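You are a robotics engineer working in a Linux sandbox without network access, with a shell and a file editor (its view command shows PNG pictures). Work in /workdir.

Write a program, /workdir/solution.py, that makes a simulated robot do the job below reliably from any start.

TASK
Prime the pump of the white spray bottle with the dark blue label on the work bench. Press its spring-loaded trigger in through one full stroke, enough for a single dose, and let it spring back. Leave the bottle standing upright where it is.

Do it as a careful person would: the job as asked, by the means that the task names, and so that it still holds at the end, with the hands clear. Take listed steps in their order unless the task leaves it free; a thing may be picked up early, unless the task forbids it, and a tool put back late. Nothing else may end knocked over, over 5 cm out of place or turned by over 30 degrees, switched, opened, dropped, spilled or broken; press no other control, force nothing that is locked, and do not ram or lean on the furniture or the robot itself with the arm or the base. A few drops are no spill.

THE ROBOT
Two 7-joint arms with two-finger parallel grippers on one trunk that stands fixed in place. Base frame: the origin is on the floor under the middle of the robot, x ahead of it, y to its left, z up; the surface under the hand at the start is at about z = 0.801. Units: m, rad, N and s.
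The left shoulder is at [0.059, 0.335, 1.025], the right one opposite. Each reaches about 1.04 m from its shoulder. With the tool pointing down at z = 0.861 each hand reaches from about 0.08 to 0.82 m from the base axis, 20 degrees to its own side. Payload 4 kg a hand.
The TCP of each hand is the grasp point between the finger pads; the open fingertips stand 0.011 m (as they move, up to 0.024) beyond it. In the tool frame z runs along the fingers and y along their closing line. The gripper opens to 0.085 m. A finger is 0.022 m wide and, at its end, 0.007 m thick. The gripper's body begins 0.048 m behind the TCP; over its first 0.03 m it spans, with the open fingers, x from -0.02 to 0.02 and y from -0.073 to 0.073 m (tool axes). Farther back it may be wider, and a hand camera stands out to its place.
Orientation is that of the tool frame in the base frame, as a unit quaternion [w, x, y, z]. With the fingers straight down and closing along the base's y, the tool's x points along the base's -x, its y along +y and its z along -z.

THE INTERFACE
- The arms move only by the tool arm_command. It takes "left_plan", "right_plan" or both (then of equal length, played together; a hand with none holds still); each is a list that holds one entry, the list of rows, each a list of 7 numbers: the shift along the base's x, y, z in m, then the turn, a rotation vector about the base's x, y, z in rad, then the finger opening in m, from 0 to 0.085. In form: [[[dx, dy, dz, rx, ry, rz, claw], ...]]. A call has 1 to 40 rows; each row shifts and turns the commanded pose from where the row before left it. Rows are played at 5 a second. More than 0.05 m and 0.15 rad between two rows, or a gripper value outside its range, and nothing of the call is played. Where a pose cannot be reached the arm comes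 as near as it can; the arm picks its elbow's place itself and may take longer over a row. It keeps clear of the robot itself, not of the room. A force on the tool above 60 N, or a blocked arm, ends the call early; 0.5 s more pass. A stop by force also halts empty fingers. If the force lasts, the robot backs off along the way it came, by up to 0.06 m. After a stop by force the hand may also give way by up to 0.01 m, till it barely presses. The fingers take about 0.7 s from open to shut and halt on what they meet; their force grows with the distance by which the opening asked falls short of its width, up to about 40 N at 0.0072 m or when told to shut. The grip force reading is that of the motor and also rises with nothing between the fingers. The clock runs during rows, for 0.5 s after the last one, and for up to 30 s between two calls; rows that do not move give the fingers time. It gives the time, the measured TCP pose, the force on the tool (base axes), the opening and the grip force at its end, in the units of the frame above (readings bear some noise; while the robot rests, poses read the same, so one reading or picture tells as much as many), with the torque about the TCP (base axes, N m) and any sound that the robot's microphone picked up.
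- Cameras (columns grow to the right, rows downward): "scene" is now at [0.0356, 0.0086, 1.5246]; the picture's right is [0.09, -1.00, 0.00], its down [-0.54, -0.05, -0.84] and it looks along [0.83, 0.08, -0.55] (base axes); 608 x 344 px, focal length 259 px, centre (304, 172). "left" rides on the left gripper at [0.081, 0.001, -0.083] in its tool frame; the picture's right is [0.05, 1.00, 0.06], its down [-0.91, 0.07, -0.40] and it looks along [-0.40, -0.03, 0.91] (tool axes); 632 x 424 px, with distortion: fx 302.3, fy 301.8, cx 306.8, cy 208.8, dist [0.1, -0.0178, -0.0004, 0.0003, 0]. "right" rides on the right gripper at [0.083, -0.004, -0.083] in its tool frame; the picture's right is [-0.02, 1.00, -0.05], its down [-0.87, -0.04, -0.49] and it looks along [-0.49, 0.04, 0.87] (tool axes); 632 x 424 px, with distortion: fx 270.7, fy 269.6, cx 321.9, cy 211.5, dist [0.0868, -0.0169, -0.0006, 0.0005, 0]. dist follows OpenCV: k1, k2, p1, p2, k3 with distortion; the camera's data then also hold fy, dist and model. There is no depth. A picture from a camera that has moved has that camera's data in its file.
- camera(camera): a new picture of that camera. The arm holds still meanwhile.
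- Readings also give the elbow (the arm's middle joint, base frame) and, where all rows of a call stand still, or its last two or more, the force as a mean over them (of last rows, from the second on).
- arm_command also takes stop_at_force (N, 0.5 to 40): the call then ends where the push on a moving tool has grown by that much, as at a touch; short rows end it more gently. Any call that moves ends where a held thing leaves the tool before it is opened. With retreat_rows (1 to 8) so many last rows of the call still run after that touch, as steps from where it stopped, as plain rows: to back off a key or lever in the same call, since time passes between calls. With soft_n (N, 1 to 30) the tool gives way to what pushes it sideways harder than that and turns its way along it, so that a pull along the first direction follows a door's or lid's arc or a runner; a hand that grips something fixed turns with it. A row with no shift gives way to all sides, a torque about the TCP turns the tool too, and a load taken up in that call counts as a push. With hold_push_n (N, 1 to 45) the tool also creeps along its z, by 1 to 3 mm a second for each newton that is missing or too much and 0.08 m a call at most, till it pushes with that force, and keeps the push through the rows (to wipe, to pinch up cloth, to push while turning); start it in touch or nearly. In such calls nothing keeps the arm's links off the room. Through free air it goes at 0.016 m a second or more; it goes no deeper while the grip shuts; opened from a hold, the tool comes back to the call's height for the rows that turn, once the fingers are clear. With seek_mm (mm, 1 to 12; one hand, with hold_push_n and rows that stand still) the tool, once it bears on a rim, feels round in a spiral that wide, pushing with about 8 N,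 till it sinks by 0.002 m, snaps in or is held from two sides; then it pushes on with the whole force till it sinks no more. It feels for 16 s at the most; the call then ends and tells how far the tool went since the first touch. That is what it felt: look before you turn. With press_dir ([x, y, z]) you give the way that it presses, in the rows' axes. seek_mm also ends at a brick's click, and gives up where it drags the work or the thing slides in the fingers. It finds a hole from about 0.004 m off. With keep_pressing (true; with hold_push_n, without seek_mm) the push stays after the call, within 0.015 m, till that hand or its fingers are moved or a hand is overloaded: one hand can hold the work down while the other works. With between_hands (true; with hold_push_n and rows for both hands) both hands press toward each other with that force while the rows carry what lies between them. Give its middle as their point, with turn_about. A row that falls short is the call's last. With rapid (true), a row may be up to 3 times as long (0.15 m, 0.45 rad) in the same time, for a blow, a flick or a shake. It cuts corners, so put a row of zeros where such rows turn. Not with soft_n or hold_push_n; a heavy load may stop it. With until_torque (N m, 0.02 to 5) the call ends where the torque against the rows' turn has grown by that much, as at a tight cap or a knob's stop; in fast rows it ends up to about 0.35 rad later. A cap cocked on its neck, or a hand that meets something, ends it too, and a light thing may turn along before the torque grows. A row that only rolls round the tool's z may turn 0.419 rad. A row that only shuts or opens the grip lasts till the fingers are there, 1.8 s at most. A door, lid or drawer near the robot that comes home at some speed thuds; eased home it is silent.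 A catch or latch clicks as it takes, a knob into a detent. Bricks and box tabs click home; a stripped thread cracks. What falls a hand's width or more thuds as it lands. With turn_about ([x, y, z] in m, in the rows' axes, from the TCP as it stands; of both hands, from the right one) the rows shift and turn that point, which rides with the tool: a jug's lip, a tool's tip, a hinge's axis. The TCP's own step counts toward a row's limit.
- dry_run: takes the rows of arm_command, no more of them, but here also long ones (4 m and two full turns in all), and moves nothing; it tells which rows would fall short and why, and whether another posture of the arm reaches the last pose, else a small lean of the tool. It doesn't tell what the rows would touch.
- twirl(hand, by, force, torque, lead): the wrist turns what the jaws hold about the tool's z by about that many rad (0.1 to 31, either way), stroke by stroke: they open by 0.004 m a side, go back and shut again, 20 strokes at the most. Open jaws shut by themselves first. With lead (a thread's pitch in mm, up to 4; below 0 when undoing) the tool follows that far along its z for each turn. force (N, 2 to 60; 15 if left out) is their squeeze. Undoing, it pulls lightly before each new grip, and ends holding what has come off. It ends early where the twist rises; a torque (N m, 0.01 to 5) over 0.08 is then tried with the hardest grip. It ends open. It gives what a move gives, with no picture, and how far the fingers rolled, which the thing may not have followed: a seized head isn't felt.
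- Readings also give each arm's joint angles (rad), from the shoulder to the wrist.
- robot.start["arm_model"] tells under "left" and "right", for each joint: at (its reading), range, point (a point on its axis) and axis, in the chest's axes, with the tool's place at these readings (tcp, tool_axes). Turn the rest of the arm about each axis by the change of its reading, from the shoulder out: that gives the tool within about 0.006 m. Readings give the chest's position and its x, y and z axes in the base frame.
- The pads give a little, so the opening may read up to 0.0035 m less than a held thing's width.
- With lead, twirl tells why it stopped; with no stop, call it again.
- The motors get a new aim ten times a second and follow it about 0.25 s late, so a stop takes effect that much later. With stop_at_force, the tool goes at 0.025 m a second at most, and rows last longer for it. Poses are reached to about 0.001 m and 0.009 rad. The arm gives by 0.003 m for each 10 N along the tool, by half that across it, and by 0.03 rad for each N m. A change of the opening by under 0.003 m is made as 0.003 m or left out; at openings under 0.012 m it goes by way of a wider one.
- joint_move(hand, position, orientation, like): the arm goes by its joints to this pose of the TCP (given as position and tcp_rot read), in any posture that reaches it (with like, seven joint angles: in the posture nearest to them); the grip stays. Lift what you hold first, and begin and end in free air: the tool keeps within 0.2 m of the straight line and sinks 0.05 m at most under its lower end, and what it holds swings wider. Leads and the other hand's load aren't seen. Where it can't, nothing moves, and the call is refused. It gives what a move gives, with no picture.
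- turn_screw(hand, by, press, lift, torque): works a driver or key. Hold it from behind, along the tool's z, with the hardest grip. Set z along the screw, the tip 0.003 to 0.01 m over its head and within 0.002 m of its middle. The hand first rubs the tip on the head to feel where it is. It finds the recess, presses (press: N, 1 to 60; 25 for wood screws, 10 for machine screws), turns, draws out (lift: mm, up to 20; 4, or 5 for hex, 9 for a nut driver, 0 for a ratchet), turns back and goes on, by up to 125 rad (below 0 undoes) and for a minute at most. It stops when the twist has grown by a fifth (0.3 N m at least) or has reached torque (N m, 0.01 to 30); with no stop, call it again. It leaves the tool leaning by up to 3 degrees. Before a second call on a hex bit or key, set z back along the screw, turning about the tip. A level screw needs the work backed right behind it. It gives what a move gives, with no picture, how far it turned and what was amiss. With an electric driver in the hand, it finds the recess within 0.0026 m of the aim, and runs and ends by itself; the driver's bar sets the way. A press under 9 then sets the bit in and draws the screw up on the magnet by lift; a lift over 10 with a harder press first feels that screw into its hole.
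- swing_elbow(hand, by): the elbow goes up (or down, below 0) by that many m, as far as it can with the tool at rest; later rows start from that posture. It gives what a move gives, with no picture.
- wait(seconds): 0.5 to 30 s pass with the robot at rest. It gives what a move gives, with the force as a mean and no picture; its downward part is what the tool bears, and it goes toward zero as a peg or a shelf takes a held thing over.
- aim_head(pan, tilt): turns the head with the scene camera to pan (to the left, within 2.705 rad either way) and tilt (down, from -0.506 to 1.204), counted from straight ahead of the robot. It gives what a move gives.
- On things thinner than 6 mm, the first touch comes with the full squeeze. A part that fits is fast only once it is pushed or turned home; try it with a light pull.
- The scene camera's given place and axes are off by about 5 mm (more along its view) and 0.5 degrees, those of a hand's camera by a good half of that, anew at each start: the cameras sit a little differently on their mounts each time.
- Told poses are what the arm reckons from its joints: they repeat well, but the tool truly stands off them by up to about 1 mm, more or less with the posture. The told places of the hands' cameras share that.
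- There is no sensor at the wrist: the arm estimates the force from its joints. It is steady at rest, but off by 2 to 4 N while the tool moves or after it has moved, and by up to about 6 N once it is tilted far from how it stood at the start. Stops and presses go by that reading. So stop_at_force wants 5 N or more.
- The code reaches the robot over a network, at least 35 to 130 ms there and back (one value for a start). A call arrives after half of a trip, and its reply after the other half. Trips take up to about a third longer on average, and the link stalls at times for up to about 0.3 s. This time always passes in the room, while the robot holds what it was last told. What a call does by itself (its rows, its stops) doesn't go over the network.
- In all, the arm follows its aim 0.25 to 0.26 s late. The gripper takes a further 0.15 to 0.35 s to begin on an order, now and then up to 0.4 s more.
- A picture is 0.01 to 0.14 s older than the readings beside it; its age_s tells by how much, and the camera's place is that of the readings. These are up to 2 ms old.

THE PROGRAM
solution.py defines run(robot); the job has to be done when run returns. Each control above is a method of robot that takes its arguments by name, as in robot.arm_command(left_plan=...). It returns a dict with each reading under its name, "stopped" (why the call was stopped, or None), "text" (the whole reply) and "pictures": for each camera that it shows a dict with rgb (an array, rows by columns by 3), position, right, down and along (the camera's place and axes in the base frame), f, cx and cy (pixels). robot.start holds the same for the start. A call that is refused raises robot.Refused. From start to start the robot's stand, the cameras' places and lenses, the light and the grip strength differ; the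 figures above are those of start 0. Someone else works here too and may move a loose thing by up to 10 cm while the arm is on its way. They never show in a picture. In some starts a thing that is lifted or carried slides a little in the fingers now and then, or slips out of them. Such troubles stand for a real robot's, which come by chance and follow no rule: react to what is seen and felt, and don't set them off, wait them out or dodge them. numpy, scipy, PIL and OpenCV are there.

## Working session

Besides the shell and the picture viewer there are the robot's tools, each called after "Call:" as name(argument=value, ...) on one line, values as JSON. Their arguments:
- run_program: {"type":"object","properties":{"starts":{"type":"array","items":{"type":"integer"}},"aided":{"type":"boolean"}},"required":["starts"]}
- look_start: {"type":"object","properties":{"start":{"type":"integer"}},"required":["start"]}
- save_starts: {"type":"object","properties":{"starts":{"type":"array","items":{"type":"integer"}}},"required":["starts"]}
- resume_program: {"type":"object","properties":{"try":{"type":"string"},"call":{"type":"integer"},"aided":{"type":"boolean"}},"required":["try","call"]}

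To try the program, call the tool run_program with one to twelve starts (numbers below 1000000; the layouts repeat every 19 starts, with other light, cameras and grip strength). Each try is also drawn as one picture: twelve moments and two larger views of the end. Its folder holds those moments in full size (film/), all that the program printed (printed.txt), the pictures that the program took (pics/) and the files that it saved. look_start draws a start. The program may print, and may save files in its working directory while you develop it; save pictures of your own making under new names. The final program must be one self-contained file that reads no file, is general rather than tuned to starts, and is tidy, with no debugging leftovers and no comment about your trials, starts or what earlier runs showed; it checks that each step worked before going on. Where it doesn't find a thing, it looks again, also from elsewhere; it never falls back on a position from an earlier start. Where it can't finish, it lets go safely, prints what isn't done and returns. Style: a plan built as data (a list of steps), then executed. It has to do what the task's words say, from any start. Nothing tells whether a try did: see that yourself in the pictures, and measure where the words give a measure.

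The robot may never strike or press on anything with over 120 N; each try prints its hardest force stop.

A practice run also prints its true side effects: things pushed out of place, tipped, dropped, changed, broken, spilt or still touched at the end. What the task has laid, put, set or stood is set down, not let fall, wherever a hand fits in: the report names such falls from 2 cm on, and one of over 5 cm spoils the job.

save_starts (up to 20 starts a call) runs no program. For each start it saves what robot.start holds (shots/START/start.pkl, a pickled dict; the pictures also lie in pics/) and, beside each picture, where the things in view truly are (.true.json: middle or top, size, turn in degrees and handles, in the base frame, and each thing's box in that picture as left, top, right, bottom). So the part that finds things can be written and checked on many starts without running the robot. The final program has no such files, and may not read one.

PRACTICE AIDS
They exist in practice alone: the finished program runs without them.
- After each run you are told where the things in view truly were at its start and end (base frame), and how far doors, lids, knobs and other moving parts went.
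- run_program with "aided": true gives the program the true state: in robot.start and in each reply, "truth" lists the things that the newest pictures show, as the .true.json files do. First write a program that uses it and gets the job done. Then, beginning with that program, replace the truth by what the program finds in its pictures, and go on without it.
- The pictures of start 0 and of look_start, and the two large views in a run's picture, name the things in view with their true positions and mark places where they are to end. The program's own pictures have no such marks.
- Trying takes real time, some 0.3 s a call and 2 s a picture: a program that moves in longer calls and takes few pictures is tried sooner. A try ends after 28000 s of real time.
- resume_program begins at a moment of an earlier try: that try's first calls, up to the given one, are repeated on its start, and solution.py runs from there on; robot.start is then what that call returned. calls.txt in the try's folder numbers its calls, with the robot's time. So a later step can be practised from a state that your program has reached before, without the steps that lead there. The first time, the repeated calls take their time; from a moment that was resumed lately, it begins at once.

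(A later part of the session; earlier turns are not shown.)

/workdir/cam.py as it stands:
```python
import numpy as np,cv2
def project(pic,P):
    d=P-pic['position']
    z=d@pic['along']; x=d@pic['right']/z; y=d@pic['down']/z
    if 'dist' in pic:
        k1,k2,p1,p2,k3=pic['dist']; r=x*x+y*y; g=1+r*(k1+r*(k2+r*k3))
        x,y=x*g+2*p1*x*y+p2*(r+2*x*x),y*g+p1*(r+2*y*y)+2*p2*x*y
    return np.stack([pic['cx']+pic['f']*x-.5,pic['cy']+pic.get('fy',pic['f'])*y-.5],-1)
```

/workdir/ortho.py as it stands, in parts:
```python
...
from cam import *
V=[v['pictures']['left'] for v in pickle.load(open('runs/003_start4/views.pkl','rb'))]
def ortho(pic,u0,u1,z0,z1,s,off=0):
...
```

View /workdir/v/a.png

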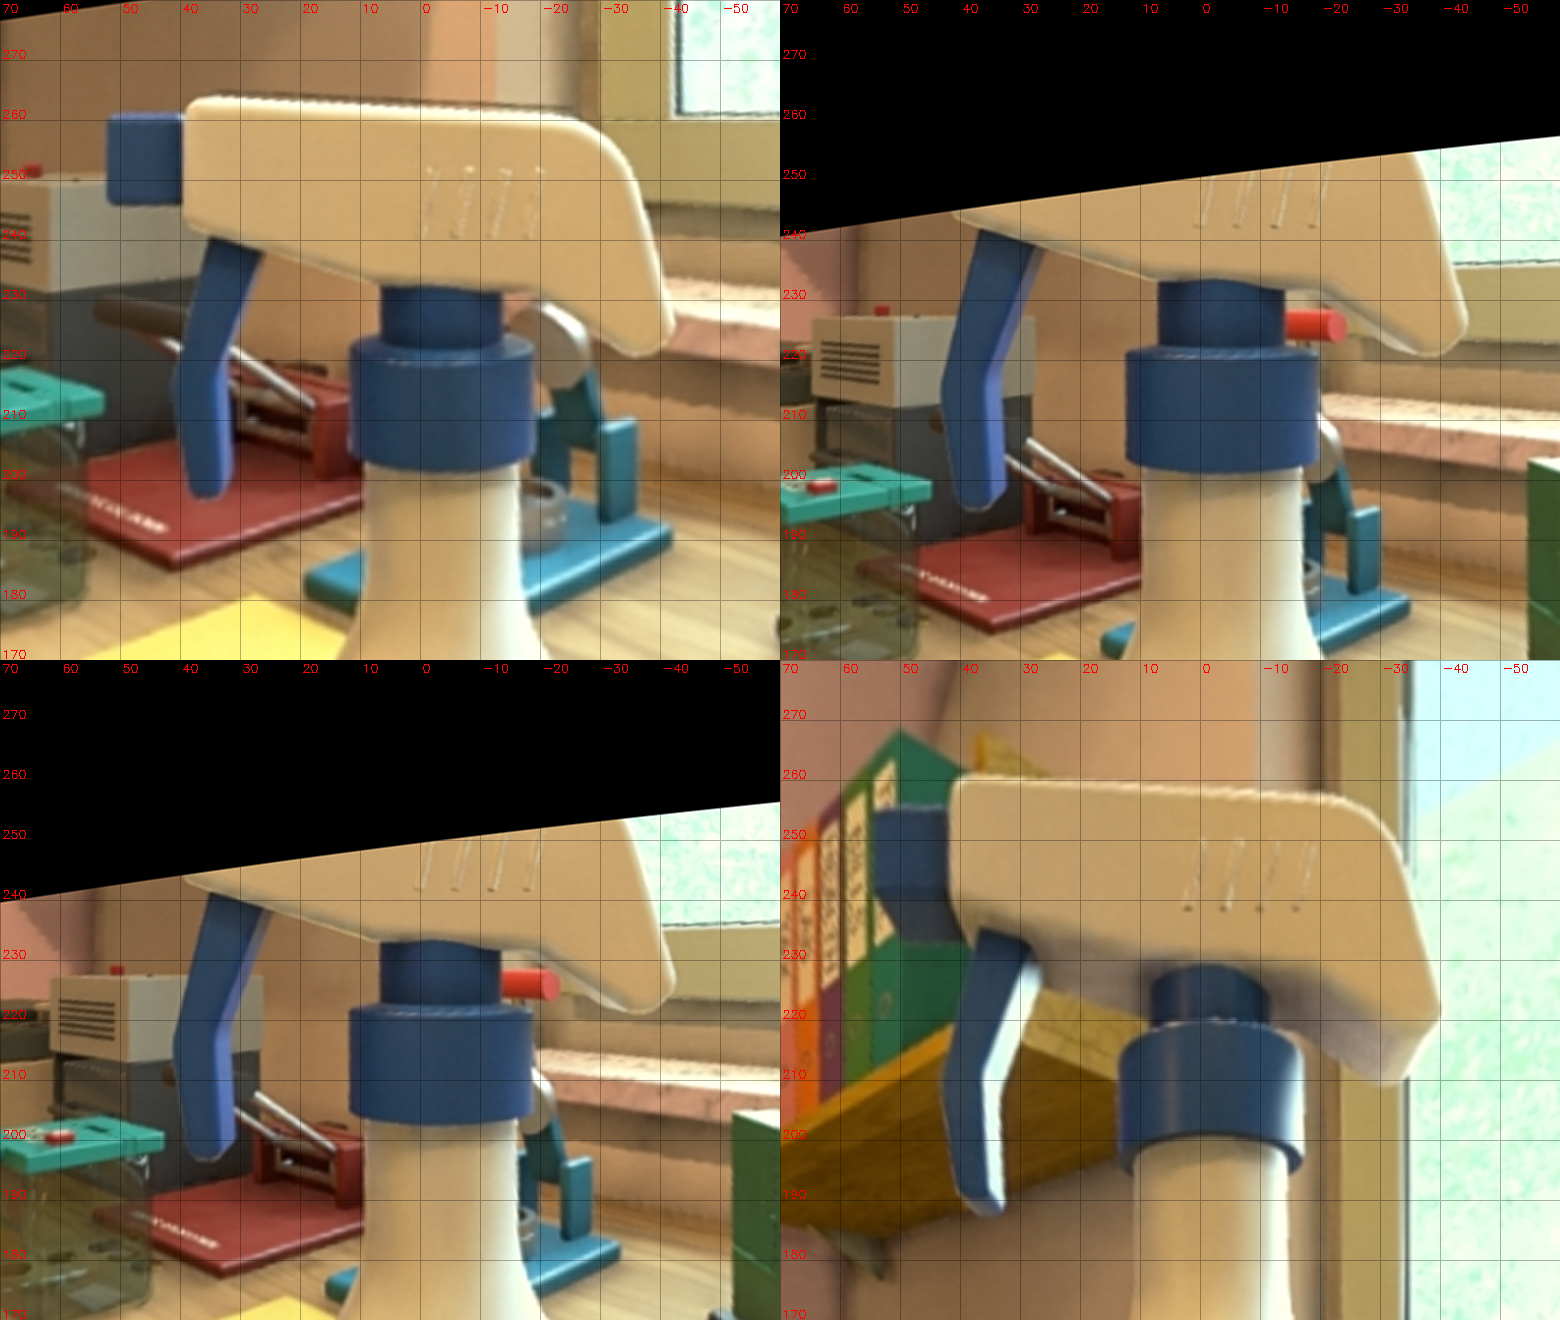

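View /workdir/v/b.png

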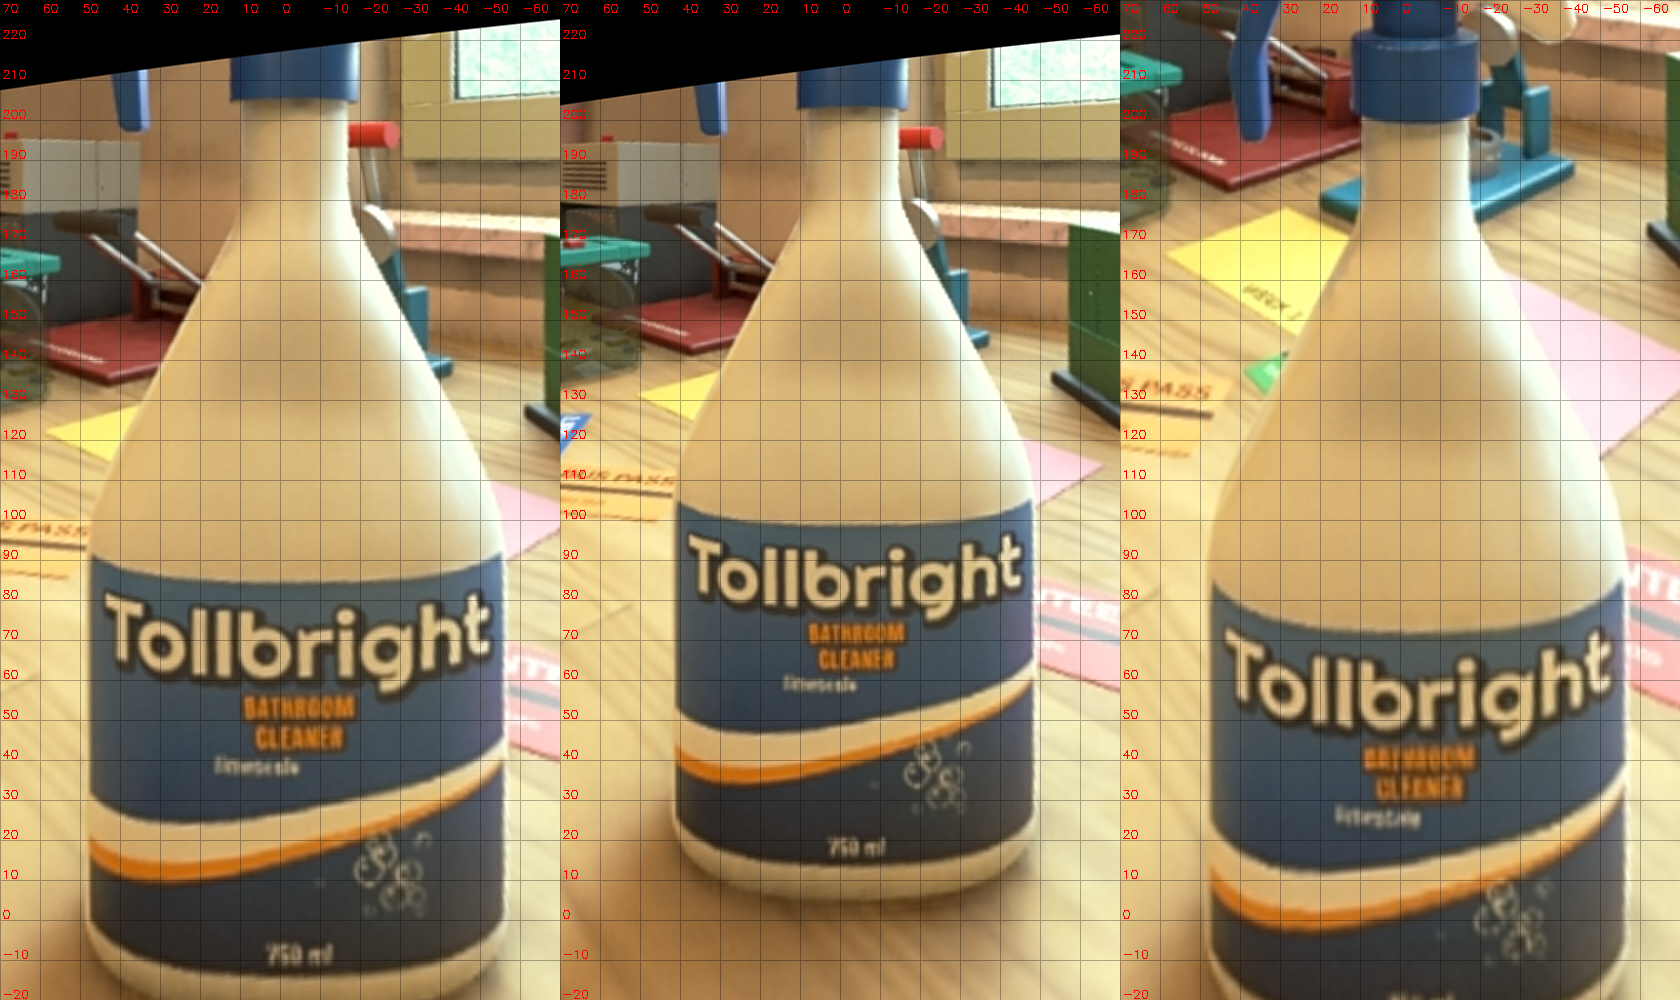

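```bash
cd /workdir; cat > shape.py <<'E'
"""parametrised model, for measuring the shape"""
import numpy as np,cv2
from scipy.spatial import ConvexHull
from scipy.spatial.transform import Rotation as Rot
from scipy.optimize import least_squares
from cam import project
D=dict(n=[2.6,2.4],
 a=[47,50.5,51.3,51.3,50,47,42,33,23,16,13.7,13],
 b=[24,27,28,28,27.5,26.5,25,22,18,14.5,13.3,13],
 lab=[11,97,47.],collar=[15.5,200,220],stem=[10.3],
 headA=[42,258,39,260,-20,257,-28,254,-32,248,-37,231,9,231,42,240],
 headB=[-39.5,223,-35,219,-31,220,-16,231],hw=[12.,2.],
 noz=[55.5,242,257,7.5],trig=[38.5,238,45,213,42.5,194, 30,238,37.5,213,37,194],tw=[7.])
ZS=[0,4,10,90,100,110,122,138,155,170,178,186]
def ring(a,b,z,n=2,k=48):
    t=np.linspace(0,2*np.pi,k,endpoint=False); c,s=np.cos(t),np.sin(t)
    return np.c_[a*np.sign(c)*abs(c)**(2/n),b*np.sign(s)*abs(s)**(2/n),np.full(k,z)]
def slab(p,h):
    p=np.reshape(p,(-1,2)); return np.array([[u,v,w] for u,w in p for v in(-h,h)],float)
def build(D):
    ns=np.interp(ZS,[100,138,178],[*D['n'],2])
    R=[ring(a,b,z,n) for a,b,z,n in zip(D['a'],D['b'],ZS,ns)]
    r,z0,z1=D['collar']; s=D['stem'][0]; A=np.reshape(D['headA'],(-1,2)); B=np.r_[A[5:6],np.reshape(D['headB'],(-1,2))]
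    h,bv=D['hw']; T=np.reshape(D['trig'],(-1,2)); u,w0,w1,nh=D['noz']
    Ai=A+bv*np.array([[-1,-.5],[0,-1],[0,-1],[.6,-.8],[1,-.3],[1,0],[0,1],[-1,1]]); Bi=B+bv*np.array([[1,0],[1,0],[0,1],[-.5,1],[-1,0]])
    P=[(np.vstack(R[:9]),1),(np.vstack(R[8:10]),1),(np.vstack(R[9:11]),1),(np.vstack(R[10:]+[ring(D['a'][-1],D['b'][-1],z0)]),1),
       (np.r_[ring(r,r,z0),ring(r,r,z1)],2),(np.r_[ring(s,s,z1),ring(s,s,232)],2),
       (np.r_[slab(A,h-bv),slab(Ai,h)],1),(np.r_[slab(B,h-bv),slab(Bi,h)],1),(slab([42,w0,42,w1,u,w0,u,w1],nh),2),
       (slab(T[[0,1,3,4]],D['tw'][0]),2),(slab(T[[1,2,4,5]],D['tw'][0]),2)]
    l0,l1,lu=D['lab']; uu=lu*np.sin(np.linspace(-np.pi/2,np.pi/2,21)); n=D['n'][0]
    vv=D['b'][2]*(1-abs(uu/D['a'][2])**n)**(1/n)
    L=[np.r_[np.c_[uu,sg*vv,0*uu+l0],np.c_[uu,sg*vv,0*uu+l1][::-1]] for sg in(1,-1)]
    return P,L
def allv(D):
    P,L=build(D); return np.vstack([p for p,_ in P]+L)
def cast(P,EQ,D,eye,pts):
    d=pts-eye; best=np.full(len(d),np.inf); col=np.zeros(len(d),int); idx=col-1
    for i,((v,c),E) in enumerate(zip(P,EQ)):
        den=d@E[:,:3].T; t=-(E[:,:3]@eye+E[:,3])/np.where(abs(den)<1e-9,1e-9,den)
        a=np.where(den<0,t,0).max(1); b=np.where(den>=0,t,np.inf).min(1)
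        h=(a<b)&(a<best); best[h]=a[h]; col[h]=c; idx[h]=i
    H=eye+d*np.minimum(best,9)[:,None]; l0,l1,lu=D['lab']
    col[(idx==0)&(H[:,2]>l0)&(H[:,2]<l1)&(abs(H[:,0])<lu)]=2
    return col,(best-1)*np.linalg.norm(d,axis=1),idx
def outline(D,eye,step=2.):
    P,L=build(D); EQ=[np.unique(ConvexHull(v).equations.round(6),axis=0) for v,_ in P]; V=allv(D)
    f=np.array([0,0,150])-eye; f/=np.linalg.norm(f); r=np.cross(f,[0,0,1]); r/=np.linalg.norm(r); dn=np.cross(f,r)
    xy=((V-eye)@np.c_[r,dn]/((V-eye)@f)[:,None]*np.linalg.norm([0,0,150]-eye)).astype('f4')
    o=0; out=[]
    for i,v in enumerate([p for p,_ in P]+L):
        h=o+(cv2.convexHull(xy[o:o+len(v)],returnPoints=False)[:,0] if i<len(P) else np.arange(len(v))); o+=len(v)
        h=np.r_[h,h[0]]; s=np.r_[0,np.cumsum(np.linalg.norm(np.diff(xy[h],axis=0),axis=1))]
        at=np.arange(step/2,s[-1],step); k=np.searchsorted(s,at)-1; w=(at-s[k])/(s[k+1]-s[k])
        out.append(np.c_[h[k],h[k+1],w,0*w+i])
    O=np.vstack(out); i0,i1=O[:,0].astype(int),O[:,1].astype(int); w=O[:,2:3]; part=O[:,3].astype(int)
    p=V[i0]*(1-w)+V[i1]*w; n=np.cross(V[i1]-V[i0],p-eye); n/=np.linalg.norm(n,axis=1)[:,None]
    c1,d1,j1=cast(P,EQ,D,eye,p-.8*n); c2,d2,j2=cast(P,EQ,D,eye,p+.8*n)
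    ok=(c1!=c2)&np.where(part<len(P),(j1==part)&(d2>-3),(abs(d1)<4)&(abs(d2)<4))
    n[c2>c1]*=-1
    return i0[ok],i1[ok],w[ok],p[ok],n[ok],np.maximum(c1,c2)[ok],np.minimum(c1,c2)[ok]
def world(pose,p): return pose[:3]+pose[4]/1e3*Rot.from_euler('z',pose[3]).apply(p)
def local(pose,p): return Rot.from_euler('z',-pose[3]).apply(p-pose[:3])*1e3/pose[4]
def edges(pic,uv,nn,blue,reach):
    I=np.log(cv2.GaussianBlur(pic['rgb'].astype('f4'),(0,0),.7)+150)
    t=np.arange(-reach-.5,reach+.51,.25); m=(uv[:,None]+t[:,None]*nn[:,None]).astype('f4')
    pr=cv2.remap(I,m[...,0],m[...,1],cv2.INTER_CUBIC,borderMode=cv2.BORDER_REPLICATE); g=pr[:,4:]-pr[:,:-4]; t=t[2:-2]
    r=np.linalg.norm(g,axis=2)*np.where(blue[:,None],g@[1,0,-.6]>0,1)
    k=(r*np.exp(-.5*(t/reach/1.5)**2)).argmax(1); s=r[np.arange(len(k)),k]
    H,W=I.shape[:2]; ok=(k>0)&(k<len(t)-1)&(uv>3).all(1)&(uv<[W-4,H-4]).all(1)
    return uv+t[k,None]*nn,ok*np.minimum(s/.05,1)
E
cat > fitshape.py <<'E'
from shape import *
import pickle,copy
V=[v['pictures']['left'] for v in pickle.load(open('runs/003_start4/views.pkl','rb'))]
keys=list(D); x0=np.concatenate([D[k] for k in keys]).astype(float)
def toD(x):
    o=0;d={}
    for k in keys: d[k]=x[o:o+len(D[k])]; o+=len(D[k])
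    return d
def adj(pic,c):
    R=np.c_[pic['right'],pic['down'],pic['along']]; q=dict(pic); q['position']=pic['position']+R@c[:3]
    R=R@Rot.from_rotvec(c[3:]).as_matrix(); q['right'],q['down'],q['along']=R.T; return q
pose=np.array([.832,.043,.7923,np.pi/2,1]); c=np.zeros(6); x=x0.copy()
for it,reach in enumerate([6,5,4,4,3,3,2,2,2]):
    obs=[]
    for pic in V:
        q=adj(pic,c); i0,i1,w,p,n,a,b=outline(toD(x),local(pose,q['position']))
        uv=project(q,world(pose,p)); nn=project(q,world(pose,p+n*.5))-uv; nn/=np.linalg.norm(nn,axis=1)[:,None]
        e,wt=edges(pic,uv,nn,a==2,reach); obs.append((pic,i0,i1,w,e,nn,wt))
    def res(y):
        ps=np.r_[y[:4],1]; VV=allv(toD(y[10:])); out=[]
        for pic,i0,i1,w,e,nn,wt in obs:
            out.append(np.nan_to_num(wt*((project(adj(pic,y[4:10]),world(ps,VV[i0]*(1-w)+VV[i1]*w))-e)*nn).sum(1)))
        r=np.concatenate(out); k=reach/5; r=np.sign(r)*k*np.sqrt(np.log1p((r/k)**2))
        return np.r_[r,y[4:7]/.003,y[7:10]/.005,(y[10:]-x0)*(30 if it<2 else .4)]
    r=least_squares(res,np.r_[pose[:4],c,x],x_scale='jac',max_nfev=12); pose[:4]=r.x[:4]; c=r.x[4:10]; x=r.x[10:]
    print(it,r.cost,pose.round(4),c.round(4))
for k,v in toD(x).items(): print(k,v.round(1).tolist())
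pickle.dump(toD(x),open('D.pkl','wb'))
T=[]
for i in [1,2,3,4,5,9]:
    q=adj(V[i],c); _,_,_,p,n,a,b=outline(toD(x),local(pose,q['position'])); uv=project(q,world(pose,p))
    im=cv2.resize(V[i]['rgb'],None,fx=2,fy=2,interpolation=cv2.INTER_CUBIC)
    for u,aa in zip(uv,a): cv2.circle(im,tuple(((u+.5)*2).astype(int)),1,(255,0,0) if aa==2 else (0,160,0),-1)
    T.append(im[:,360:740])
cv2.imwrite('v/a.png',np.hstack([T[0],T[2],T[3],T[5]])[...,::-1])
E
time python3 fitshape.py
```

```text
0 2378.690504129178 [0.8324 0.0425 0.792  1.5764 1.    ] [-0.0009  0.0009  0.0014 -0.0038 -0.0026  0.0028]
1 1907.0176113405219 [0.8321 0.0424 0.7922 1.5761 1.    ] [-0.0008  0.0016  0.0014 -0.0025 -0.003   0.0026]
2 763.5760981804399 [0.832  0.0423 0.793  1.5778 1.    ] [-0.0011  0.0024  0.0024  0.0017 -0.0019  0.0027]
3 654.1730965328181 [0.832  0.0423 0.7934 1.5766 1.    ] [-0.001   0.0024  0.0028  0.0021 -0.0019  0.0017]
4 454.71334584809125 [0.832  0.0423 0.7939 1.5766 1.    ] [-0.001   0.0025  0.0027  0.0024 -0.0021  0.0023]
5 452.2035083004563 [0.832  0.0423 0.7937 1.5779 1.    ] [-0.001   0.0025  0.0027  0.0026 -0.0019  0.0018]
6 243.7551642203768 [0.8321 0.0423 0.7937 1.578  1.    ] [-0.001   0.0025  0.0027  0.0027 -0.002   0.0021]
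7 250.09937680873367 [0.832  0.0423 0.7937 1.5779 1.    ] [-0.001   0.0025  0.0027  0.0027 -0.0021  0.0023]
8 240.62077874001264 [0.832  0.0423 0.7937 1.5774 1.    ] [-0.001   0.0025  0.0027  0.0027 -0.002   0.0022]
n [2.7, 1.7]
a [45.6, 49.3, 50.0, 50.1, 49.6, 46.5, 40.4, 33.0, 22.7, 15.0, 13.3, 13.4]
b [24.6, 25.6, 27.7, 28.0, 27.7, 26.3, 25.0, 22.0, 18.4, 15.1, 13.1, 12.2]
lab [11.6, 95.4, 46.7]
collar [15.6, 199.9, 216.8]
stem [10.3]
headA [42.8, 257.8, 38.5, 259.7, -20.2, 256.5, -27.1, 253.4, -30.8, 248.3, -36.8, 227.6, 11.0, 228.4, 42.3, 238.3]
headB [-38.4, 221.5, -35.0, 217.0, -30.4, 216.7, -13.9, 228.0]
hw [11.3, 2.0]
noz [55.3, 241.8, 255.6, 6.6]
trig [38.6, 236.7, 45.1, 210.7, 42.2, 193.5, 29.0, 236.7, 37.6, 213.5, 36.6, 192.9]
tw [5.6]
real	0m25.053s
user	0m44.074s
sys	0m0.224s
```

View /workdir/v/a.png

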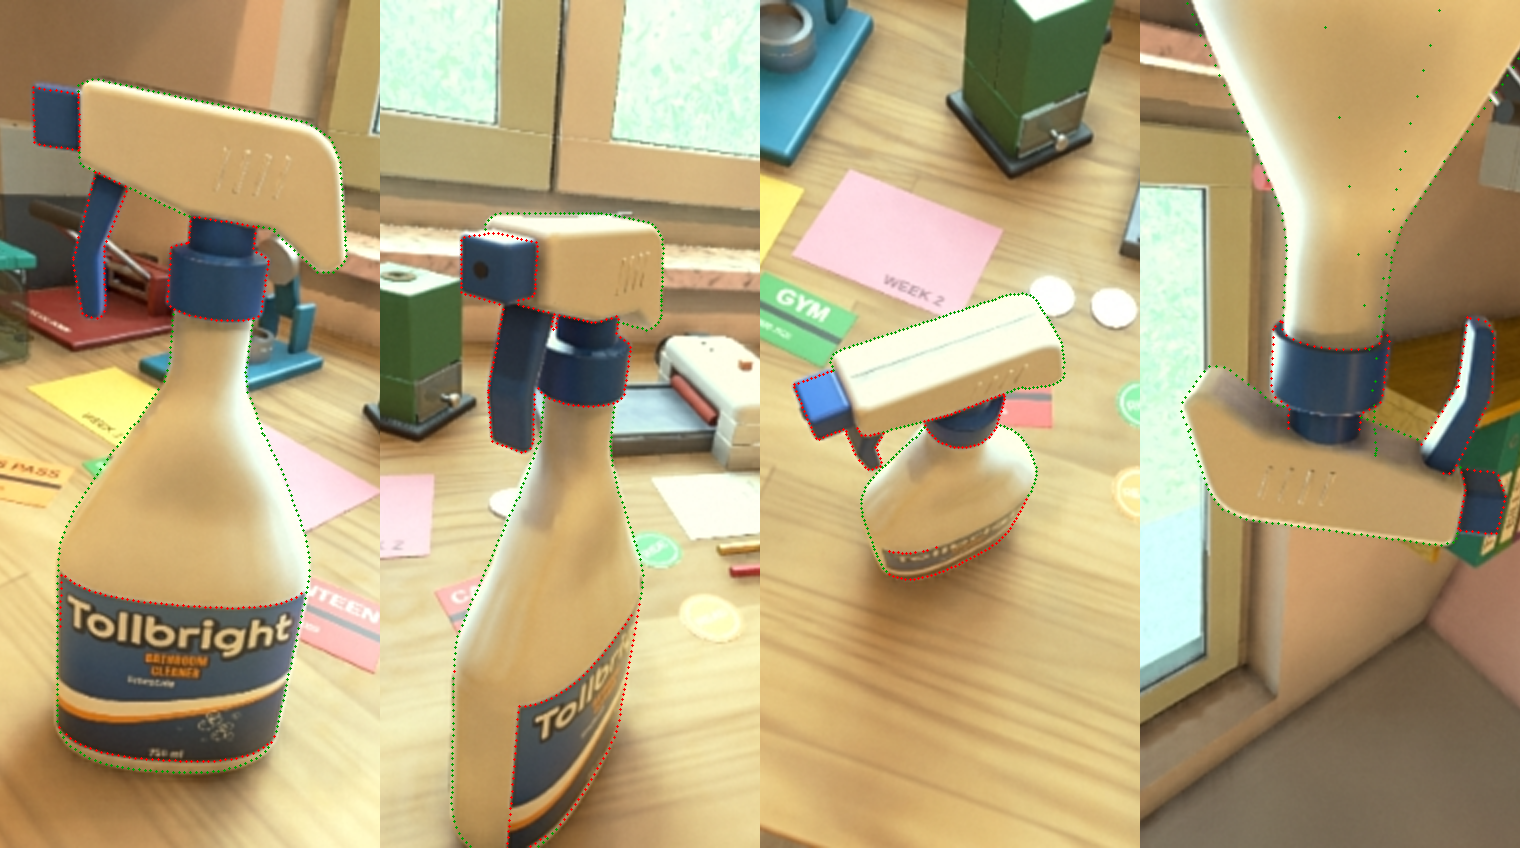

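```bash
cd /workdir; mkdir -p src; cat > src/a_head.py <<'E'
"""Prime the pump of a spray bottle with one full stroke of its trigger.

An outline model of the bottle is fitted to the pictures. One hand then comes in level from the
side, with one pad behind the collar and one in front of the trigger, so that the squeeze puts no
net push on the bottle, which stays standing.
"""
from collections import namedtuple

import cv2
import numpy as np
from scipy.optimize import least_squares
from scipy.spatial import ConvexHull
from scipy.spatial.transform import Rotation

UP = np.array([0.0, 0.0, 1.0])


def unit(v):
    return v / (np.linalg.norm(v, axis=-1, keepdims=True) + 1e-12)


def heading(angle):
    return np.array([np.cos(angle), np.sin(angle), 0.0])


def wrapped(angle):
    return (angle + np.pi) % (2 * np.pi) - np.pi


E
cat > src/b_model.py <<'E'
# ---------------------------------------------------------------------------------------------
# The bottle's shape, in mm for a bottle 260 mm tall: x along the nozzle, z up from its foot.

NOTHING, WHITE, BLUE = 0, 1, 2
# Sections of the body: height, half length, half width, squareness.
SECTIONS = [(0, 45, 23, 2.7), (5, 49.3, 25.8, 2.7), (11, 50, 27.7, 2.7), (91, 50.1, 28, 2.7),
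            (101, 49.6, 27.7, 2.7), (111, 46.5, 26.3, 2.4), (123, 40.6, 25, 2.1),
            (139, 33, 22, 1.8), (156, 22.7, 18.4, 1.8), (171, 15, 15, 2), (179, 13.3, 13.1, 2),
            (201, 13, 13, 2)]
LABEL_LOW, LABEL_HIGH, LABEL_HALF = 13.0, 96.8, 46.7
COLLAR_RADIUS = 15.6
# Side profiles, each with the half width at which it lies.
HEAD = [([(42.8, 259), (38.5, 261), (-20, 258), (-27, 254.8), (-30.8, 249.7), (-36.8, 229),
          (11, 229.8), (42.3, 239.7)], 9.3),
        ([(40.8, 258), (38.5, 259), (-20, 256), (-26, 253.2), (-28.8, 249), (-34.8, 229),
          (11, 231.8), (40.3, 241.7)], 11.3)]
TAIL = [([(-36.8, 229), (-38.4, 223), (-35, 218.4), (-30.4, 218), (-14, 229.4)], 9.3),
        ([(-34.8, 229), (-36.4, 223), (-35, 220.4), (-31.4, 220), (-16, 229.4)], 11.3)]
NOZZLE = [([(42, 243.2), (42, 257), (55.3, 257), (55.3, 243.2)], 6.7)]
TRIGGER = [[(38.4, 238.5), (45.1, 212.1), (37.7, 214), (28.9, 238.5)],
           [(45.1, 212.1), (42.2, 194.7), (36.6, 194.4), (37.7, 214)]]
TRIGGER_HALF = 5.6
PIVOT = np.array([33.5, 239.7])
STROKE = np.radians(20)

Part = namedtuple("Part", "name colour corners faces")
Outline = namedtuple("Outline", "points normals inner outer names")


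def ring(z, a, b, squareness=2, count=32):
    t = np.linspace(0, 2 * np.pi, count, endpoint=False)
    circle = np.c_[np.cos(t), np.sin(t)]
    return np.c_[np.sign(circle) * abs(circle) ** (2 / squareness) * [a, b], np.full(count, z)]


def solid(name, colour, corners):
    corners = np.vstack(corners).astype(float)
    return Part(name, colour, corners, np.unique(ConvexHull(corners).equations.round(6), axis=0))


def lofted(name, colour, sections):
    return solid(name, colour, [ring(*section) for section in sections])


def extruded(name, colour, profiles):
    return solid(name, colour, [(x, y, z) for profile, half in profiles
                                for x, z in profile for y in (-half, half)])


def trigger_parts(pulled):
    c, s = np.cos(pulled), np.sin(pulled)
    return [extruded("trigger", BLUE, [((profile - PIVOT) @ [[c, -s], [s, c]] + PIVOT, TRIGGER_HALF)])
            for profile in TRIGGER]


def label_border(side):
    _, a, b, squareness = SECTIONS[2]
    x = LABEL_HALF * np.sin(np.linspace(-np.pi / 2, np.pi / 2, 21))
    arc = np.c_[x, side * b * (1 - abs(x / a) ** squareness) ** (1 / squareness), 0 * x]
    return np.vstack([arc + LABEL_LOW * UP, arc[::-1] + LABEL_HIGH * UP])


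FIXED_PARTS = [
    lofted("body", WHITE, SECTIONS[:9]),
    *(lofted("neck", WHITE, SECTIONS[i:i + 2]) for i in (8, 9, 10)),
    lofted("collar", BLUE, [(z, COLLAR_RADIUS, COLLAR_RADIUS) for z in (201, 218.2)]),
    lofted("collar", BLUE, [(z, 10.3, 10.3) for z in (218.2, 232)]),
    extruded("head", WHITE, HEAD),
    extruded("head", WHITE, TAIL),
    extruded("nozzle", BLUE, NOZZLE),
]


def cast(parts, eye, points):
    """For rays from the eye through the points: the colour met, the part, and how far beyond."""
    rays = points - eye
    reach = np.full(len(rays), 9.0)
    met = np.full(len(rays), -1)
    for i, part in enumerate(parts):
        slope = rays @ part.faces[:, :3].T + 1e-12
        t = -(part.faces[:, :3] @ eye + part.faces[:, 3]) / slope
        enter, leave = np.where(slope < 0, t, 0).max(1), np.where(slope > 0, t, 9).min(1)
        hit = (enter < leave) & (enter < reach)
        reach[hit], met[hit] = enter[hit], i
    colour = np.array([part.colour for part in parts] + [NOTHING])[met]
    x, _, z = (eye + rays * reach[:, None]).T
    colour[(met == 0) & (z > LABEL_LOW) & (z < LABEL_HIGH) & (abs(x) < LABEL_HALF)] = BLUE
    return colour, met, (reach - 1) * np.linalg.norm(rays, axis=1)


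def outline(eye, spacing, pulled=0.0):
    """The colour borders seen from the eye; normals point from blue to white to background."""
    parts = FIXED_PARTS + trigger_parts(pulled)
    sight = 170 * UP - eye
    across = unit(np.cross(sight, UP))
    axes = np.c_[across, unit(np.cross(sight, across))]
    points, tangents, owners = [], [], []
    for i, corners in enumerate([p.corners for p in parts] + [label_border(1), label_border(-1)]):
        flat = (corners - eye) @ axes * (sight @ sight) / ((corners - eye) @ sight)[:, None]
        loop = np.arange(len(flat))
        if i < len(parts):
            loop = cv2.convexHull(flat.astype(np.float32), returnPoints=False)[:, 0]
        loop = np.r_[loop, loop[0]]
        run = np.r_[0, np.cumsum(np.linalg.norm(np.diff(flat[loop], axis=0), axis=1))]
        step = spacing * (2 if corners[:, 2].max() < 160 else 1)
        at = np.arange(step / 2, run[-1], step)
        k = np.searchsorted(run, at) - 1
        side = corners[loop[k + 1]] - corners[loop[k]]
        points.append(corners[loop[k]] + side * ((at - run[k]) / np.diff(run)[k])[:, None])
        tangents.append(side)
        owners += [i] * len(at)
    points, owners = np.vstack(points), np.array(owners)
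    normals = unit(np.cross(np.vstack(tangents), points - eye))
    inner, met, inner_depth = cast(parts, eye, points - normals)
    outer, _, outer_depth = cast(parts, eye, points + normals)
    keep = (inner != outer) & (outer_depth > -4) & np.where(
        owners < len(parts), met == owners, (abs(inner_depth) < 5) & (outer_depth < 5))
    normals[outer > inner] *= -1
    names = np.array([part.name for part in parts] + ["label"] * 2)[owners]
    return Outline(*(column[keep] for column in (
        points, normals, np.maximum(inner, outer), np.minimum(inner, outer), names)))


class Bottle(namedtuple("Bottle", "x y z yaw size")):
    """The middle of the foot, the nozzle's heading, and the size against the model's."""

    @property
    def foot(self):
        return np.array(self[:3])

    @property
    def axes(self):
        return np.array([heading(self.yaw), heading(self.yaw + np.pi / 2), UP])

    def to_base(self, points):
        return self.foot + np.asarray(points) @ self.axes * self.size / 1000

    def to_model(self, points):
        return (points - self.foot) @ self.axes.T * 1000 / self.size


E
cat > src/c_see.py <<'E'
# ---------------------------------------------------------------------------------------------
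# Finding the bottle in pictures.

BENCH_HEIGHT = 0.801
AWAY_FROM_BLUE = unit(np.array([1.0, 0.2, -0.5], np.float32))


def sample(image, pixels):
    pixels = pixels.astype(np.float32)
    return cv2.remap(image, pixels[..., 0], pixels[..., 1], cv2.INTER_LINEAR,
                     borderMode=cv2.BORDER_REPLICATE)


def edge_field(image, blur):
    """Per pixel: the direction in which blue ends, and the doubled angle of any colour edge."""
    image = cv2.GaussianBlur(image, (0, 0), blur)
    gy, gx = np.gradient(image, axis=(0, 1))
    xx, yy, xy = (gx * gx).sum(2), (gy * gy).sum(2), (gx * gy).sum(2)
    bx, by = gx @ AWAY_FROM_BLUE, gy @ AWAY_FROM_BLUE
    blue, strength = np.sqrt(bx * bx + by * by + 0.03 ** 2), xx + yy + 0.015 ** 2
    return np.dstack([bx / blue, by / blue, (xx - yy) / strength, 2 * xy / strength])


def edge_pattern(normals, line):
    """What edge_field holds along an outline with these normals in the picture."""
    x, y = normals.T
    signed = (line.inner == BLUE) * np.where(line.outer == WHITE, 1.0, 0.5)
    return np.c_[signed * x, signed * y, (1 - signed) * (x * x - y * y), (1 - signed) * 2 * x * y]


class View:
    """A picture with its camera."""

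    def __init__(self, picture):
        self.eye = np.array(picture["position"], float)
        self.axes = np.array([picture["right"], picture["down"], picture["along"]], float)
        self.focal = np.array([picture["f"], picture.get("fy", picture["f"])])
        self.centre = np.array([picture["cx"], picture["cy"]]) - 0.5
        self.dist = picture.get("dist", np.zeros(5))
        self.image = np.log(np.asarray(picture["rgb"], np.float32) + 80)
        self.field = edge_field(self.image, 0.9)

    def project(self, points):
        """Pixels of base points; what lies far out of view lands outside the picture."""
        x, y, z = np.moveaxis((points - self.eye) @ self.axes.T, -1, 0)
        z = np.maximum(z, np.hypot(x, y) / 2 + 1e-9)
        x, y = x / z, y / z
        k1, k2, p1, p2, k3 = self.dist
        r = x * x + y * y
        gain = 1 + np.polyval([k3, k2, k1, 0], np.minimum(r, 2.5))
        return self.centre + self.focal * np.stack([
            x * gain + 2 * p1 * x * y + p2 * (r + 2 * x * x),
            y * gain + 2 * p2 * x * y + p1 * (r + 2 * y * y)], -1)

    def shows(self, pixels):
        return ((pixels > 2) & (pixels < np.array(self.image.shape[1::-1]) - 3)).all(-1)

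    def pixel_size(self, bottle):
        return np.linalg.norm(bottle.to_base(190 * UP) - self.eye) / self.focal[0]

    def trace(self, bottle, pulled=0.0):
        """The bottle's outline as far as it is in the picture, with its pixels and normals."""
        spacing = np.clip(1500 * self.pixel_size(bottle), 2.5, 5)
        line = outline(bottle.to_model(self.eye), spacing, pulled)
        pixels = self.project(bottle.to_base(line.points))
        normals = unit(self.project(bottle.to_base(line.points + line.normals)) - pixels)
        keep = self.shows(pixels)
        return Outline(*(column[keep] for column in line)), pixels[keep], normals[keep]

    def match(self, bottle, names=None, pulled=0.0):
        """How well the picture's edges follow the outline: 0 by chance, 1 at best."""
        line, pixels, normals = self.trace(bottle, pulled)
        keep = np.isin(line.names, names or line.names)
        if keep.sum() < 8:
            return 0.0
        found = sample(self.field, pixels[None])[0]
        return float((found * edge_pattern(normals, line)).sum(1)[keep].mean())

    def edges_near(self, bottle, reach):
        """Pairs outline points with the clearest edge within reach (pixels) along their normal."""
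        line, pixels, normals = self.trace(bottle)
        if not len(pixels):
            return line.points, pixels, normals
        steps = np.linspace(-reach, reach, 2 * int(4 * reach) + 1)
        probes = pixels[:, None] + steps[:, None] * normals[:, None]
        smooth = cv2.GaussianBlur(self.image, (0, 0), 0.7)
        change = (sample(smooth, probes + 0.7 * normals[:, None])
                  - sample(smooth, probes - 0.7 * normals[:, None]))
        agreement = np.einsum("ijk,ik->ij", sample(self.field, probes), edge_pattern(normals, line))
        merit = np.linalg.norm(change, axis=2) * (agreement > 0.2) * np.exp(-0.3 * (steps / reach) ** 2)
        best = merit.argmax(1)
        trust = agreement[np.arange(len(best)), best].clip(0) * (abs(steps[best]) < reach)
        return line.points, pixels + steps[best, None] * normals, normals * trust[:, None]


def refine(views, bottle, reaches):
    """Fits the bottle to the edges of all views, looking less far (m) for them in each round."""
    for reach in reaches:
        widths = [np.clip(reach / view.pixel_size(bottle), 1.5, 14) for view in views]
        pairs = [view.edges_near(bottle, width) for view, width in zip(views, widths)]
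        before = np.array(bottle)

        def misfit(values):
            guess = Bottle(*values)
            terms = [[(guess.z - BENCH_HEIGHT) / 0.01, (guess.size - 1) / 0.04],
                     (values - before) / [0.05, 0.05, 0.05, 1, 1]]
            for view, width, (points, edges, normals) in zip(views, widths, pairs):
                off = ((view.project(guess.to_base(points)) - edges) * normals).sum(1)
                terms.append(np.sign(off) * np.sqrt(np.log1p((3 * off / width) ** 2)) * width / 3)
            return np.concatenate(terms)

        bottle = Bottle(*least_squares(misfit, before, x_scale=[1, 1, 1, 20, 5], max_nfev=12).x)
    return bottle


def bearings(rays):
    return np.stack([np.arctan2(rays[..., 1], rays[..., 0]),
                     np.arctan2(rays[..., 2], np.hypot(rays[..., 0], rays[..., 1]))], -1)


def candidates(view, ranges, middle, spread, cell, foot_z, size):
    """The likeliest bottles at these ranges from the camera, within spread of a bearing.

    The picture is unrolled about the vertical in cells of that angle, so that the bottle's
    outline is the same at every bearing and can be slid along the rows.
    """
    pan = middle + np.arange(-spread - 0.6, spread + 0.6, cell)
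    rise = np.arange(-1.5, 0.7, cell)[:, None]
    rays = np.stack(np.broadcast_arrays(np.cos(rise) * np.cos(pan), np.cos(rise) * np.sin(pan),
                                        np.sin(rise)), -1)
    pixels = view.project(view.eye + rays)
    unrolled = sample(cv2.GaussianBlur(view.image, (0, 0), 0.4 * cell * view.focal[0]), pixels)
    field = cv2.GaussianBlur(edge_field(unrolled, 0.8) * view.shows(pixels)[..., None], (0, 0), 0.6)
    margin = int(0.6 / cell)
    rows = np.lib.stride_tricks.sliding_window_view(
        np.ascontiguousarray(field.transpose(2, 0, 1)), len(pan) - 2 * margin, axis=2)
    turns = np.arange(0, 2 * np.pi, np.pi / 12)
    scores = np.zeros((len(turns), len(ranges), rows.shape[-1]))
    for i, turn in enumerate(turns):
        for j, distance in enumerate(ranges):
            ahead = Bottle(view.eye[0] + distance, view.eye[1], foot_z, turn, size)
            if j % 16 == 0:
                line = outline(ahead.to_model(view.eye), 7)
            at = bearings(ahead.to_base(line.points) - view.eye)
            normals = unit(bearings(ahead.to_base(line.points + line.normals) - view.eye) - at)
            column = np.rint(at[:, 0] / cell + margin).astype(int).clip(0, 2 * margin)
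            row = np.rint((at[:, 1] - rise[0]) / cell).astype(int).clip(0, len(rise) - 1)
            pattern = edge_pattern(normals, line).T.astype(np.float32)
            scores[i, j] = np.einsum("cp,cpk->k", pattern, rows[:, row, column]) / len(row)
    found = []
    for _ in range(8):
        i, j, k = np.unravel_index(scores.argmax(), scores.shape)
        x, y, _ = view.eye + ranges[j] * heading(pan[k + margin])
        found.append(Bottle(x, y, foot_z, turns[i] + pan[k + margin], size))
        scores[abs(wrapped(turns - turns[i])) < 0.6, max(j - 6, 0):j + 7, max(k - 6, 0):k + 7] = -1
    return found


def best_fit(view, guesses):
    """The best of the guesses once fitted, with its match."""
    fits = [refine([view], guess, (0.01, 0.007, 0.004)) for guess in guesses]
    best = refine([view], max(fits, key=view.match), (0.004, 0.002, 0.002))
    likely = abs(best.size - 1) < 0.15 and abs(best.z - BENCH_HEIGHT) < 0.04
    return best, view.match(best) * likely


def search_bench(view):
    """Looks for the bottle anywhere at bench height in a picture from the head."""
    return best_fit(view, candidates(view, np.arange(0.35, 1.25, 0.007), bearings(view.axes[2])[0],
                                     1.1, 0.004, BENCH_HEIGHT, 1.0))


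def search_near(view, bottle, radius=0.14):
    """Looks for the bottle around the place where it was last seen."""
    offset = bottle.foot - view.eye
    distance = np.hypot(*offset[:2])
    ranges = np.arange(max(distance - radius, 0.08), distance + radius, 0.005)
    cell = 0.004 / np.linalg.norm(offset + 0.15 * UP)
    return best_fit(view, [bottle] + candidates(
        view, ranges, bearings(offset)[0], np.arcsin(min(radius / distance, 0.9)), cell,
        bottle.z, bottle.size))


E
cat > mk.sh <<'E'
cat src/a_head.py src/b_model.py src/c_see.py > see.py
E
sh mk.sh
cat > util.py <<'E'
import json,pickle,numpy as np,cv2
from see import *
def overlay(pic,b,H=400,W=240,txt='',pulled=0.,span=None):
    v=pic if isinstance(pic,View) else View(pic); rgb=(np.exp(v.image)-80).round().clip(0,255).astype('u1'); line,px,n=v.trace(b,pulled)
    if len(px)==0: return cv2.resize(rgb,(W,H))
    c=(px.max(0)+px.min(0))/2; s=min(H/(np.ptp(px[:,1])*1.2+1),W/(np.ptp(px[:,0])*1.2+1))
    M=np.array([[s,0,W/2-s*c[0]],[0,s,H/2-s*c[1]]]); im=cv2.warpAffine(rgb,M,(W,H),flags=cv2.INTER_CUBIC)
    for p,k in zip(px@M[:,:2].T+M[:,2],line.inner): cv2.circle(im,tuple(p.round().astype(int)),1,(255,0,0) if k==2 else (0,200,0),-1)
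    cv2.putText(im,txt,(3,14),0,.45,(255,255,0),1); return im
def sheet(ims,n,fn):
    ims=list(ims)+[ims[0]*0]*(-len(ims)%n)
    cv2.imwrite(fn,np.vstack([np.hstack(ims[i:i+n]) for i in range(0,len(ims),n)])[...,::-1])
E
cat > t1.py <<'E'
import os; os.environ['OMP_NUM_THREADS']=os.environ['OPENBLAS_NUM_THREADS']='1'
from util import *
import time,sys
from multiprocessing import Pool
def one(i):
    d=pickle.load(open(f'shots/{i}/start.pkl','rb')); t=time.time(); v=View(d['pictures']['scene']); b,m=search_bench(v); t=time.time()-t
    fl=refine([v],b._replace(yaw=b.yaw+np.pi),(.01,.007,.004))
    tr=[(x['centre'][:2],x['foot_top_z'][0],x['yaw']+180,round(x['size'][2]/.26,3)) for x in json.load(open(f'shots/{i}/pics/000_scene.true.json'))['things'] if x['name']=='spray bottle']
    p=dict(d['pictures']['scene']); px=v.trace(b)[1]; mask=np.zeros(p['rgb'].shape[:2],'u1'); cv2.fillConvexPoly(mask,cv2.convexHull(px.astype('i4')),1); p['rgb']=cv2.inpaint(p['rgb'],cv2.dilate(mask,np.ones((7,7))),3,0)
    b2,m2=search_bench(View(p))
    return f'{i} {i%19} {np.round(b[:3],3)} {np.degrees(wrapped(b.yaw)):.0f} {b.size:.3f} m={m:.2f} flip={v.match(fl):.2f} other={m2:.2f} t={t:.1f} {tr}',overlay(v,b,300,180,str(i))
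R=Pool(2).map(one,[int(a) for a in sys.argv[1:]])
for s,_ in R: print(s)
sheet([r[1] for r in R],10,'v/a.png')
E
python3 t1.py $(seq 0 18)
```

```text
0 0 [ 0.867 -0.093  0.799] 20 0.980 m=0.64 flip=0.38 other=0.35 t=1.4 []
1 1 [ 0.891 -0.034  0.808] 5 1.074 m=0.50 flip=0.34 other=0.34 t=1.3 []
2 2 [ 0.885 -0.083  0.801] 45 1.004 m=0.46 flip=0.29 other=0.35 t=1.3 []
3 3 [0.618 0.526 0.8  ] 63 0.992 m=0.73 flip=0.47 other=0.25 t=1.3 [([0.617, 0.52], 0.791, 63.0, 0.992)]
4 4 [0.827 0.05  0.799] 89 0.982 m=0.70 flip=0.51 other=0.34 t=1.3 [([0.832, 0.045], 0.792, 90.0, 1.0)]
5 5 [ 0.912 -0.068  0.799] 67 0.980 m=0.78 flip=0.52 other=0.30 t=1.3 []
6 6 [0.85  0.03  0.804] 99 1.035 m=0.76 flip=0.49 other=0.42 t=1.3 []
7 7 [ 0.793 -0.108  0.803] 1 1.026 m=0.59 flip=0.48 other=0.38 t=1.2 []
8 8 [ 0.857 -0.043  0.8  ] 40 0.993 m=0.71 flip=0.43 other=0.33 t=1.2 []
9 9 [0.793 0.069 0.808] 47 1.074 m=0.80 flip=0.50 other=0.24 t=1.3 []
10 10 [ 0.825 -0.021  0.8  ] 17 0.985 m=0.62 flip=0.46 other=0.32 t=1.2 [([0.803, -0.015], 0.803, 18.0, 0.969)]
11 11 [0.855 0.061 0.801] 30 1.001 m=0.61 flip=0.34 other=0.36 t=1.2 []
12 12 [0.831 0.074 0.811] 15 1.104 m=0.65 flip=0.48 other=0.35 t=1.3 []
13 13 [0.83  0.069 0.804] 92 1.032 m=0.76 flip=0.49 other=0.31 t=1.3 [([0.822, 0.074], 0.806, 93.0, 1.035)]
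14 14 [0.843 0.047 0.8  ] 6 0.986 m=0.59 flip=0.52 other=0.37 t=1.3 [([0.872, 0.051], 0.792, 8.0, 1.0)]
15 15 [ 0.848 -0.097  0.805] -9 1.041 m=0.64 flip=0.53 other=0.34 t=1.3 []
16 16 [0.82  0.055 0.798] 40 0.963 m=0.75 flip=0.44 other=0.30 t=1.3 []
17 17 [0.868 0.032 0.804] 42 1.040 m=0.61 flip=0.49 other=0.39 t=1.3 []
18 18 [ 0.867 -0.091  0.799] 86 0.970 m=0.69 flip=0.51 other=0.34 t=1.2 [([0.875, -0.089], 0.794, 88.0, 0.985)]
```

View /workdir/v/a.png

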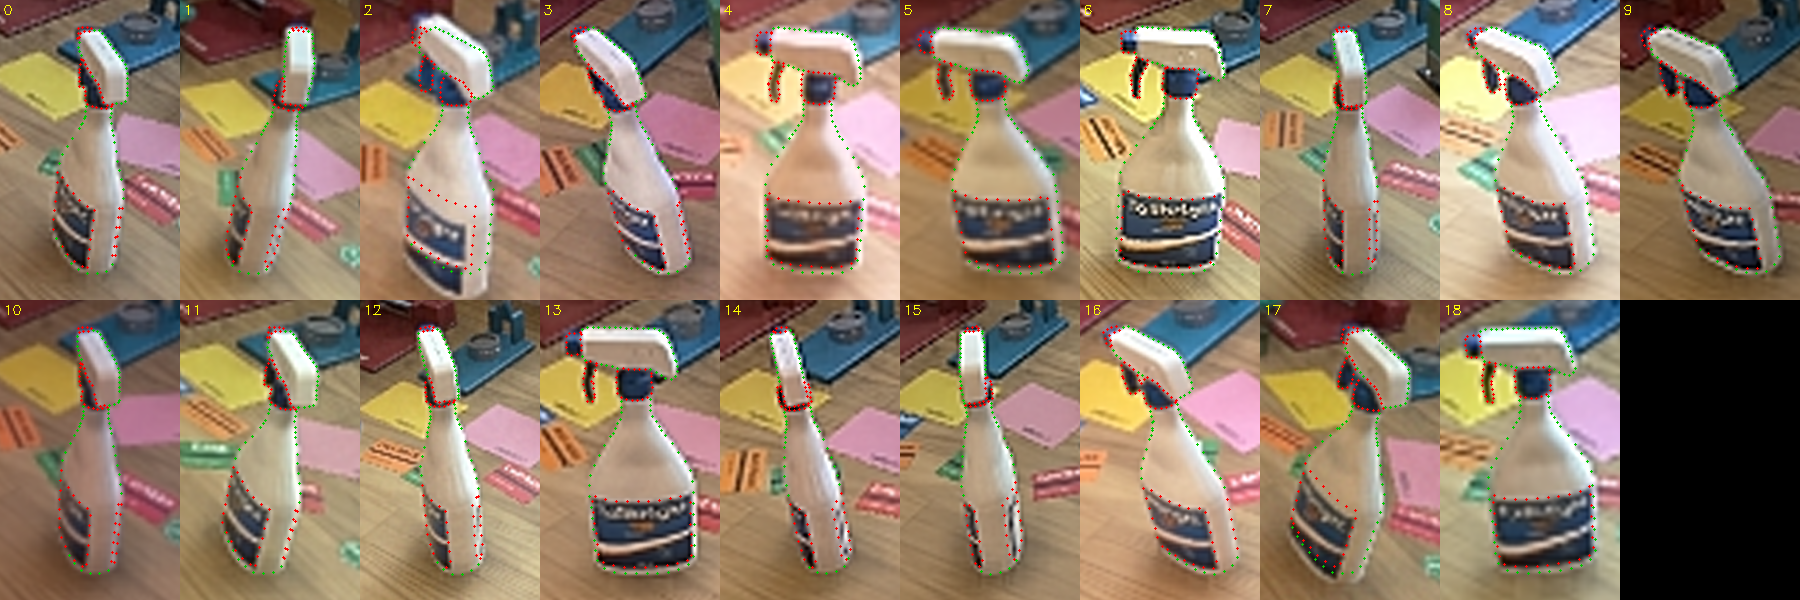

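```bash
cd /workdir; cat > t2.py <<'E'
from util import *
ims=[]
for i,h in [(4,'left'),(0,'left'),(1,'right'),(2,'right'),(3,'left'),(5,'right'),(6,'right'),(7,'right')]:
    d=pickle.load(open(f'shots/{i}/start.pkl','rb')); pic=d['pictures'][h]; v=View(pic)
    q=d[h+'_tcp_rot']; R=Rotation.from_quat(q[1:]+q[:1]).as_matrix(); p=np.array(d[h+'_position']); w=d[h+'_gripper_width']/2
    for s in(-1,1):
        C=np.array([[x,s*y,z] for x in(-.011,.011) for y in(w,w+.007) for z in(.011,.011-.0375)])
        px=v.project(p+C@R.T); c=px.mean(0); k=2.2
        M=np.array([[k,0,200-k*c[0]],[0,k,200-k*c[1]]]); im=cv2.warpAffine(pic['rgb'],M,(400,400),flags=cv2.INTER_CUBIC); im=(255*(im/255)**.7).astype('u1'); P=(px@M[:,:2].T+M[:,2]).round().astype(int)
        for a in range(8):
            for b in (1,2,4):
                if not a&b: cv2.line(im,tuple(P[a]),tuple(P[a|b]),(255,0,0),1)
        ims.append(im)
sheet(ims,4,'v/a.png')
E
python3 t2.py
```

```text
(no output)
```

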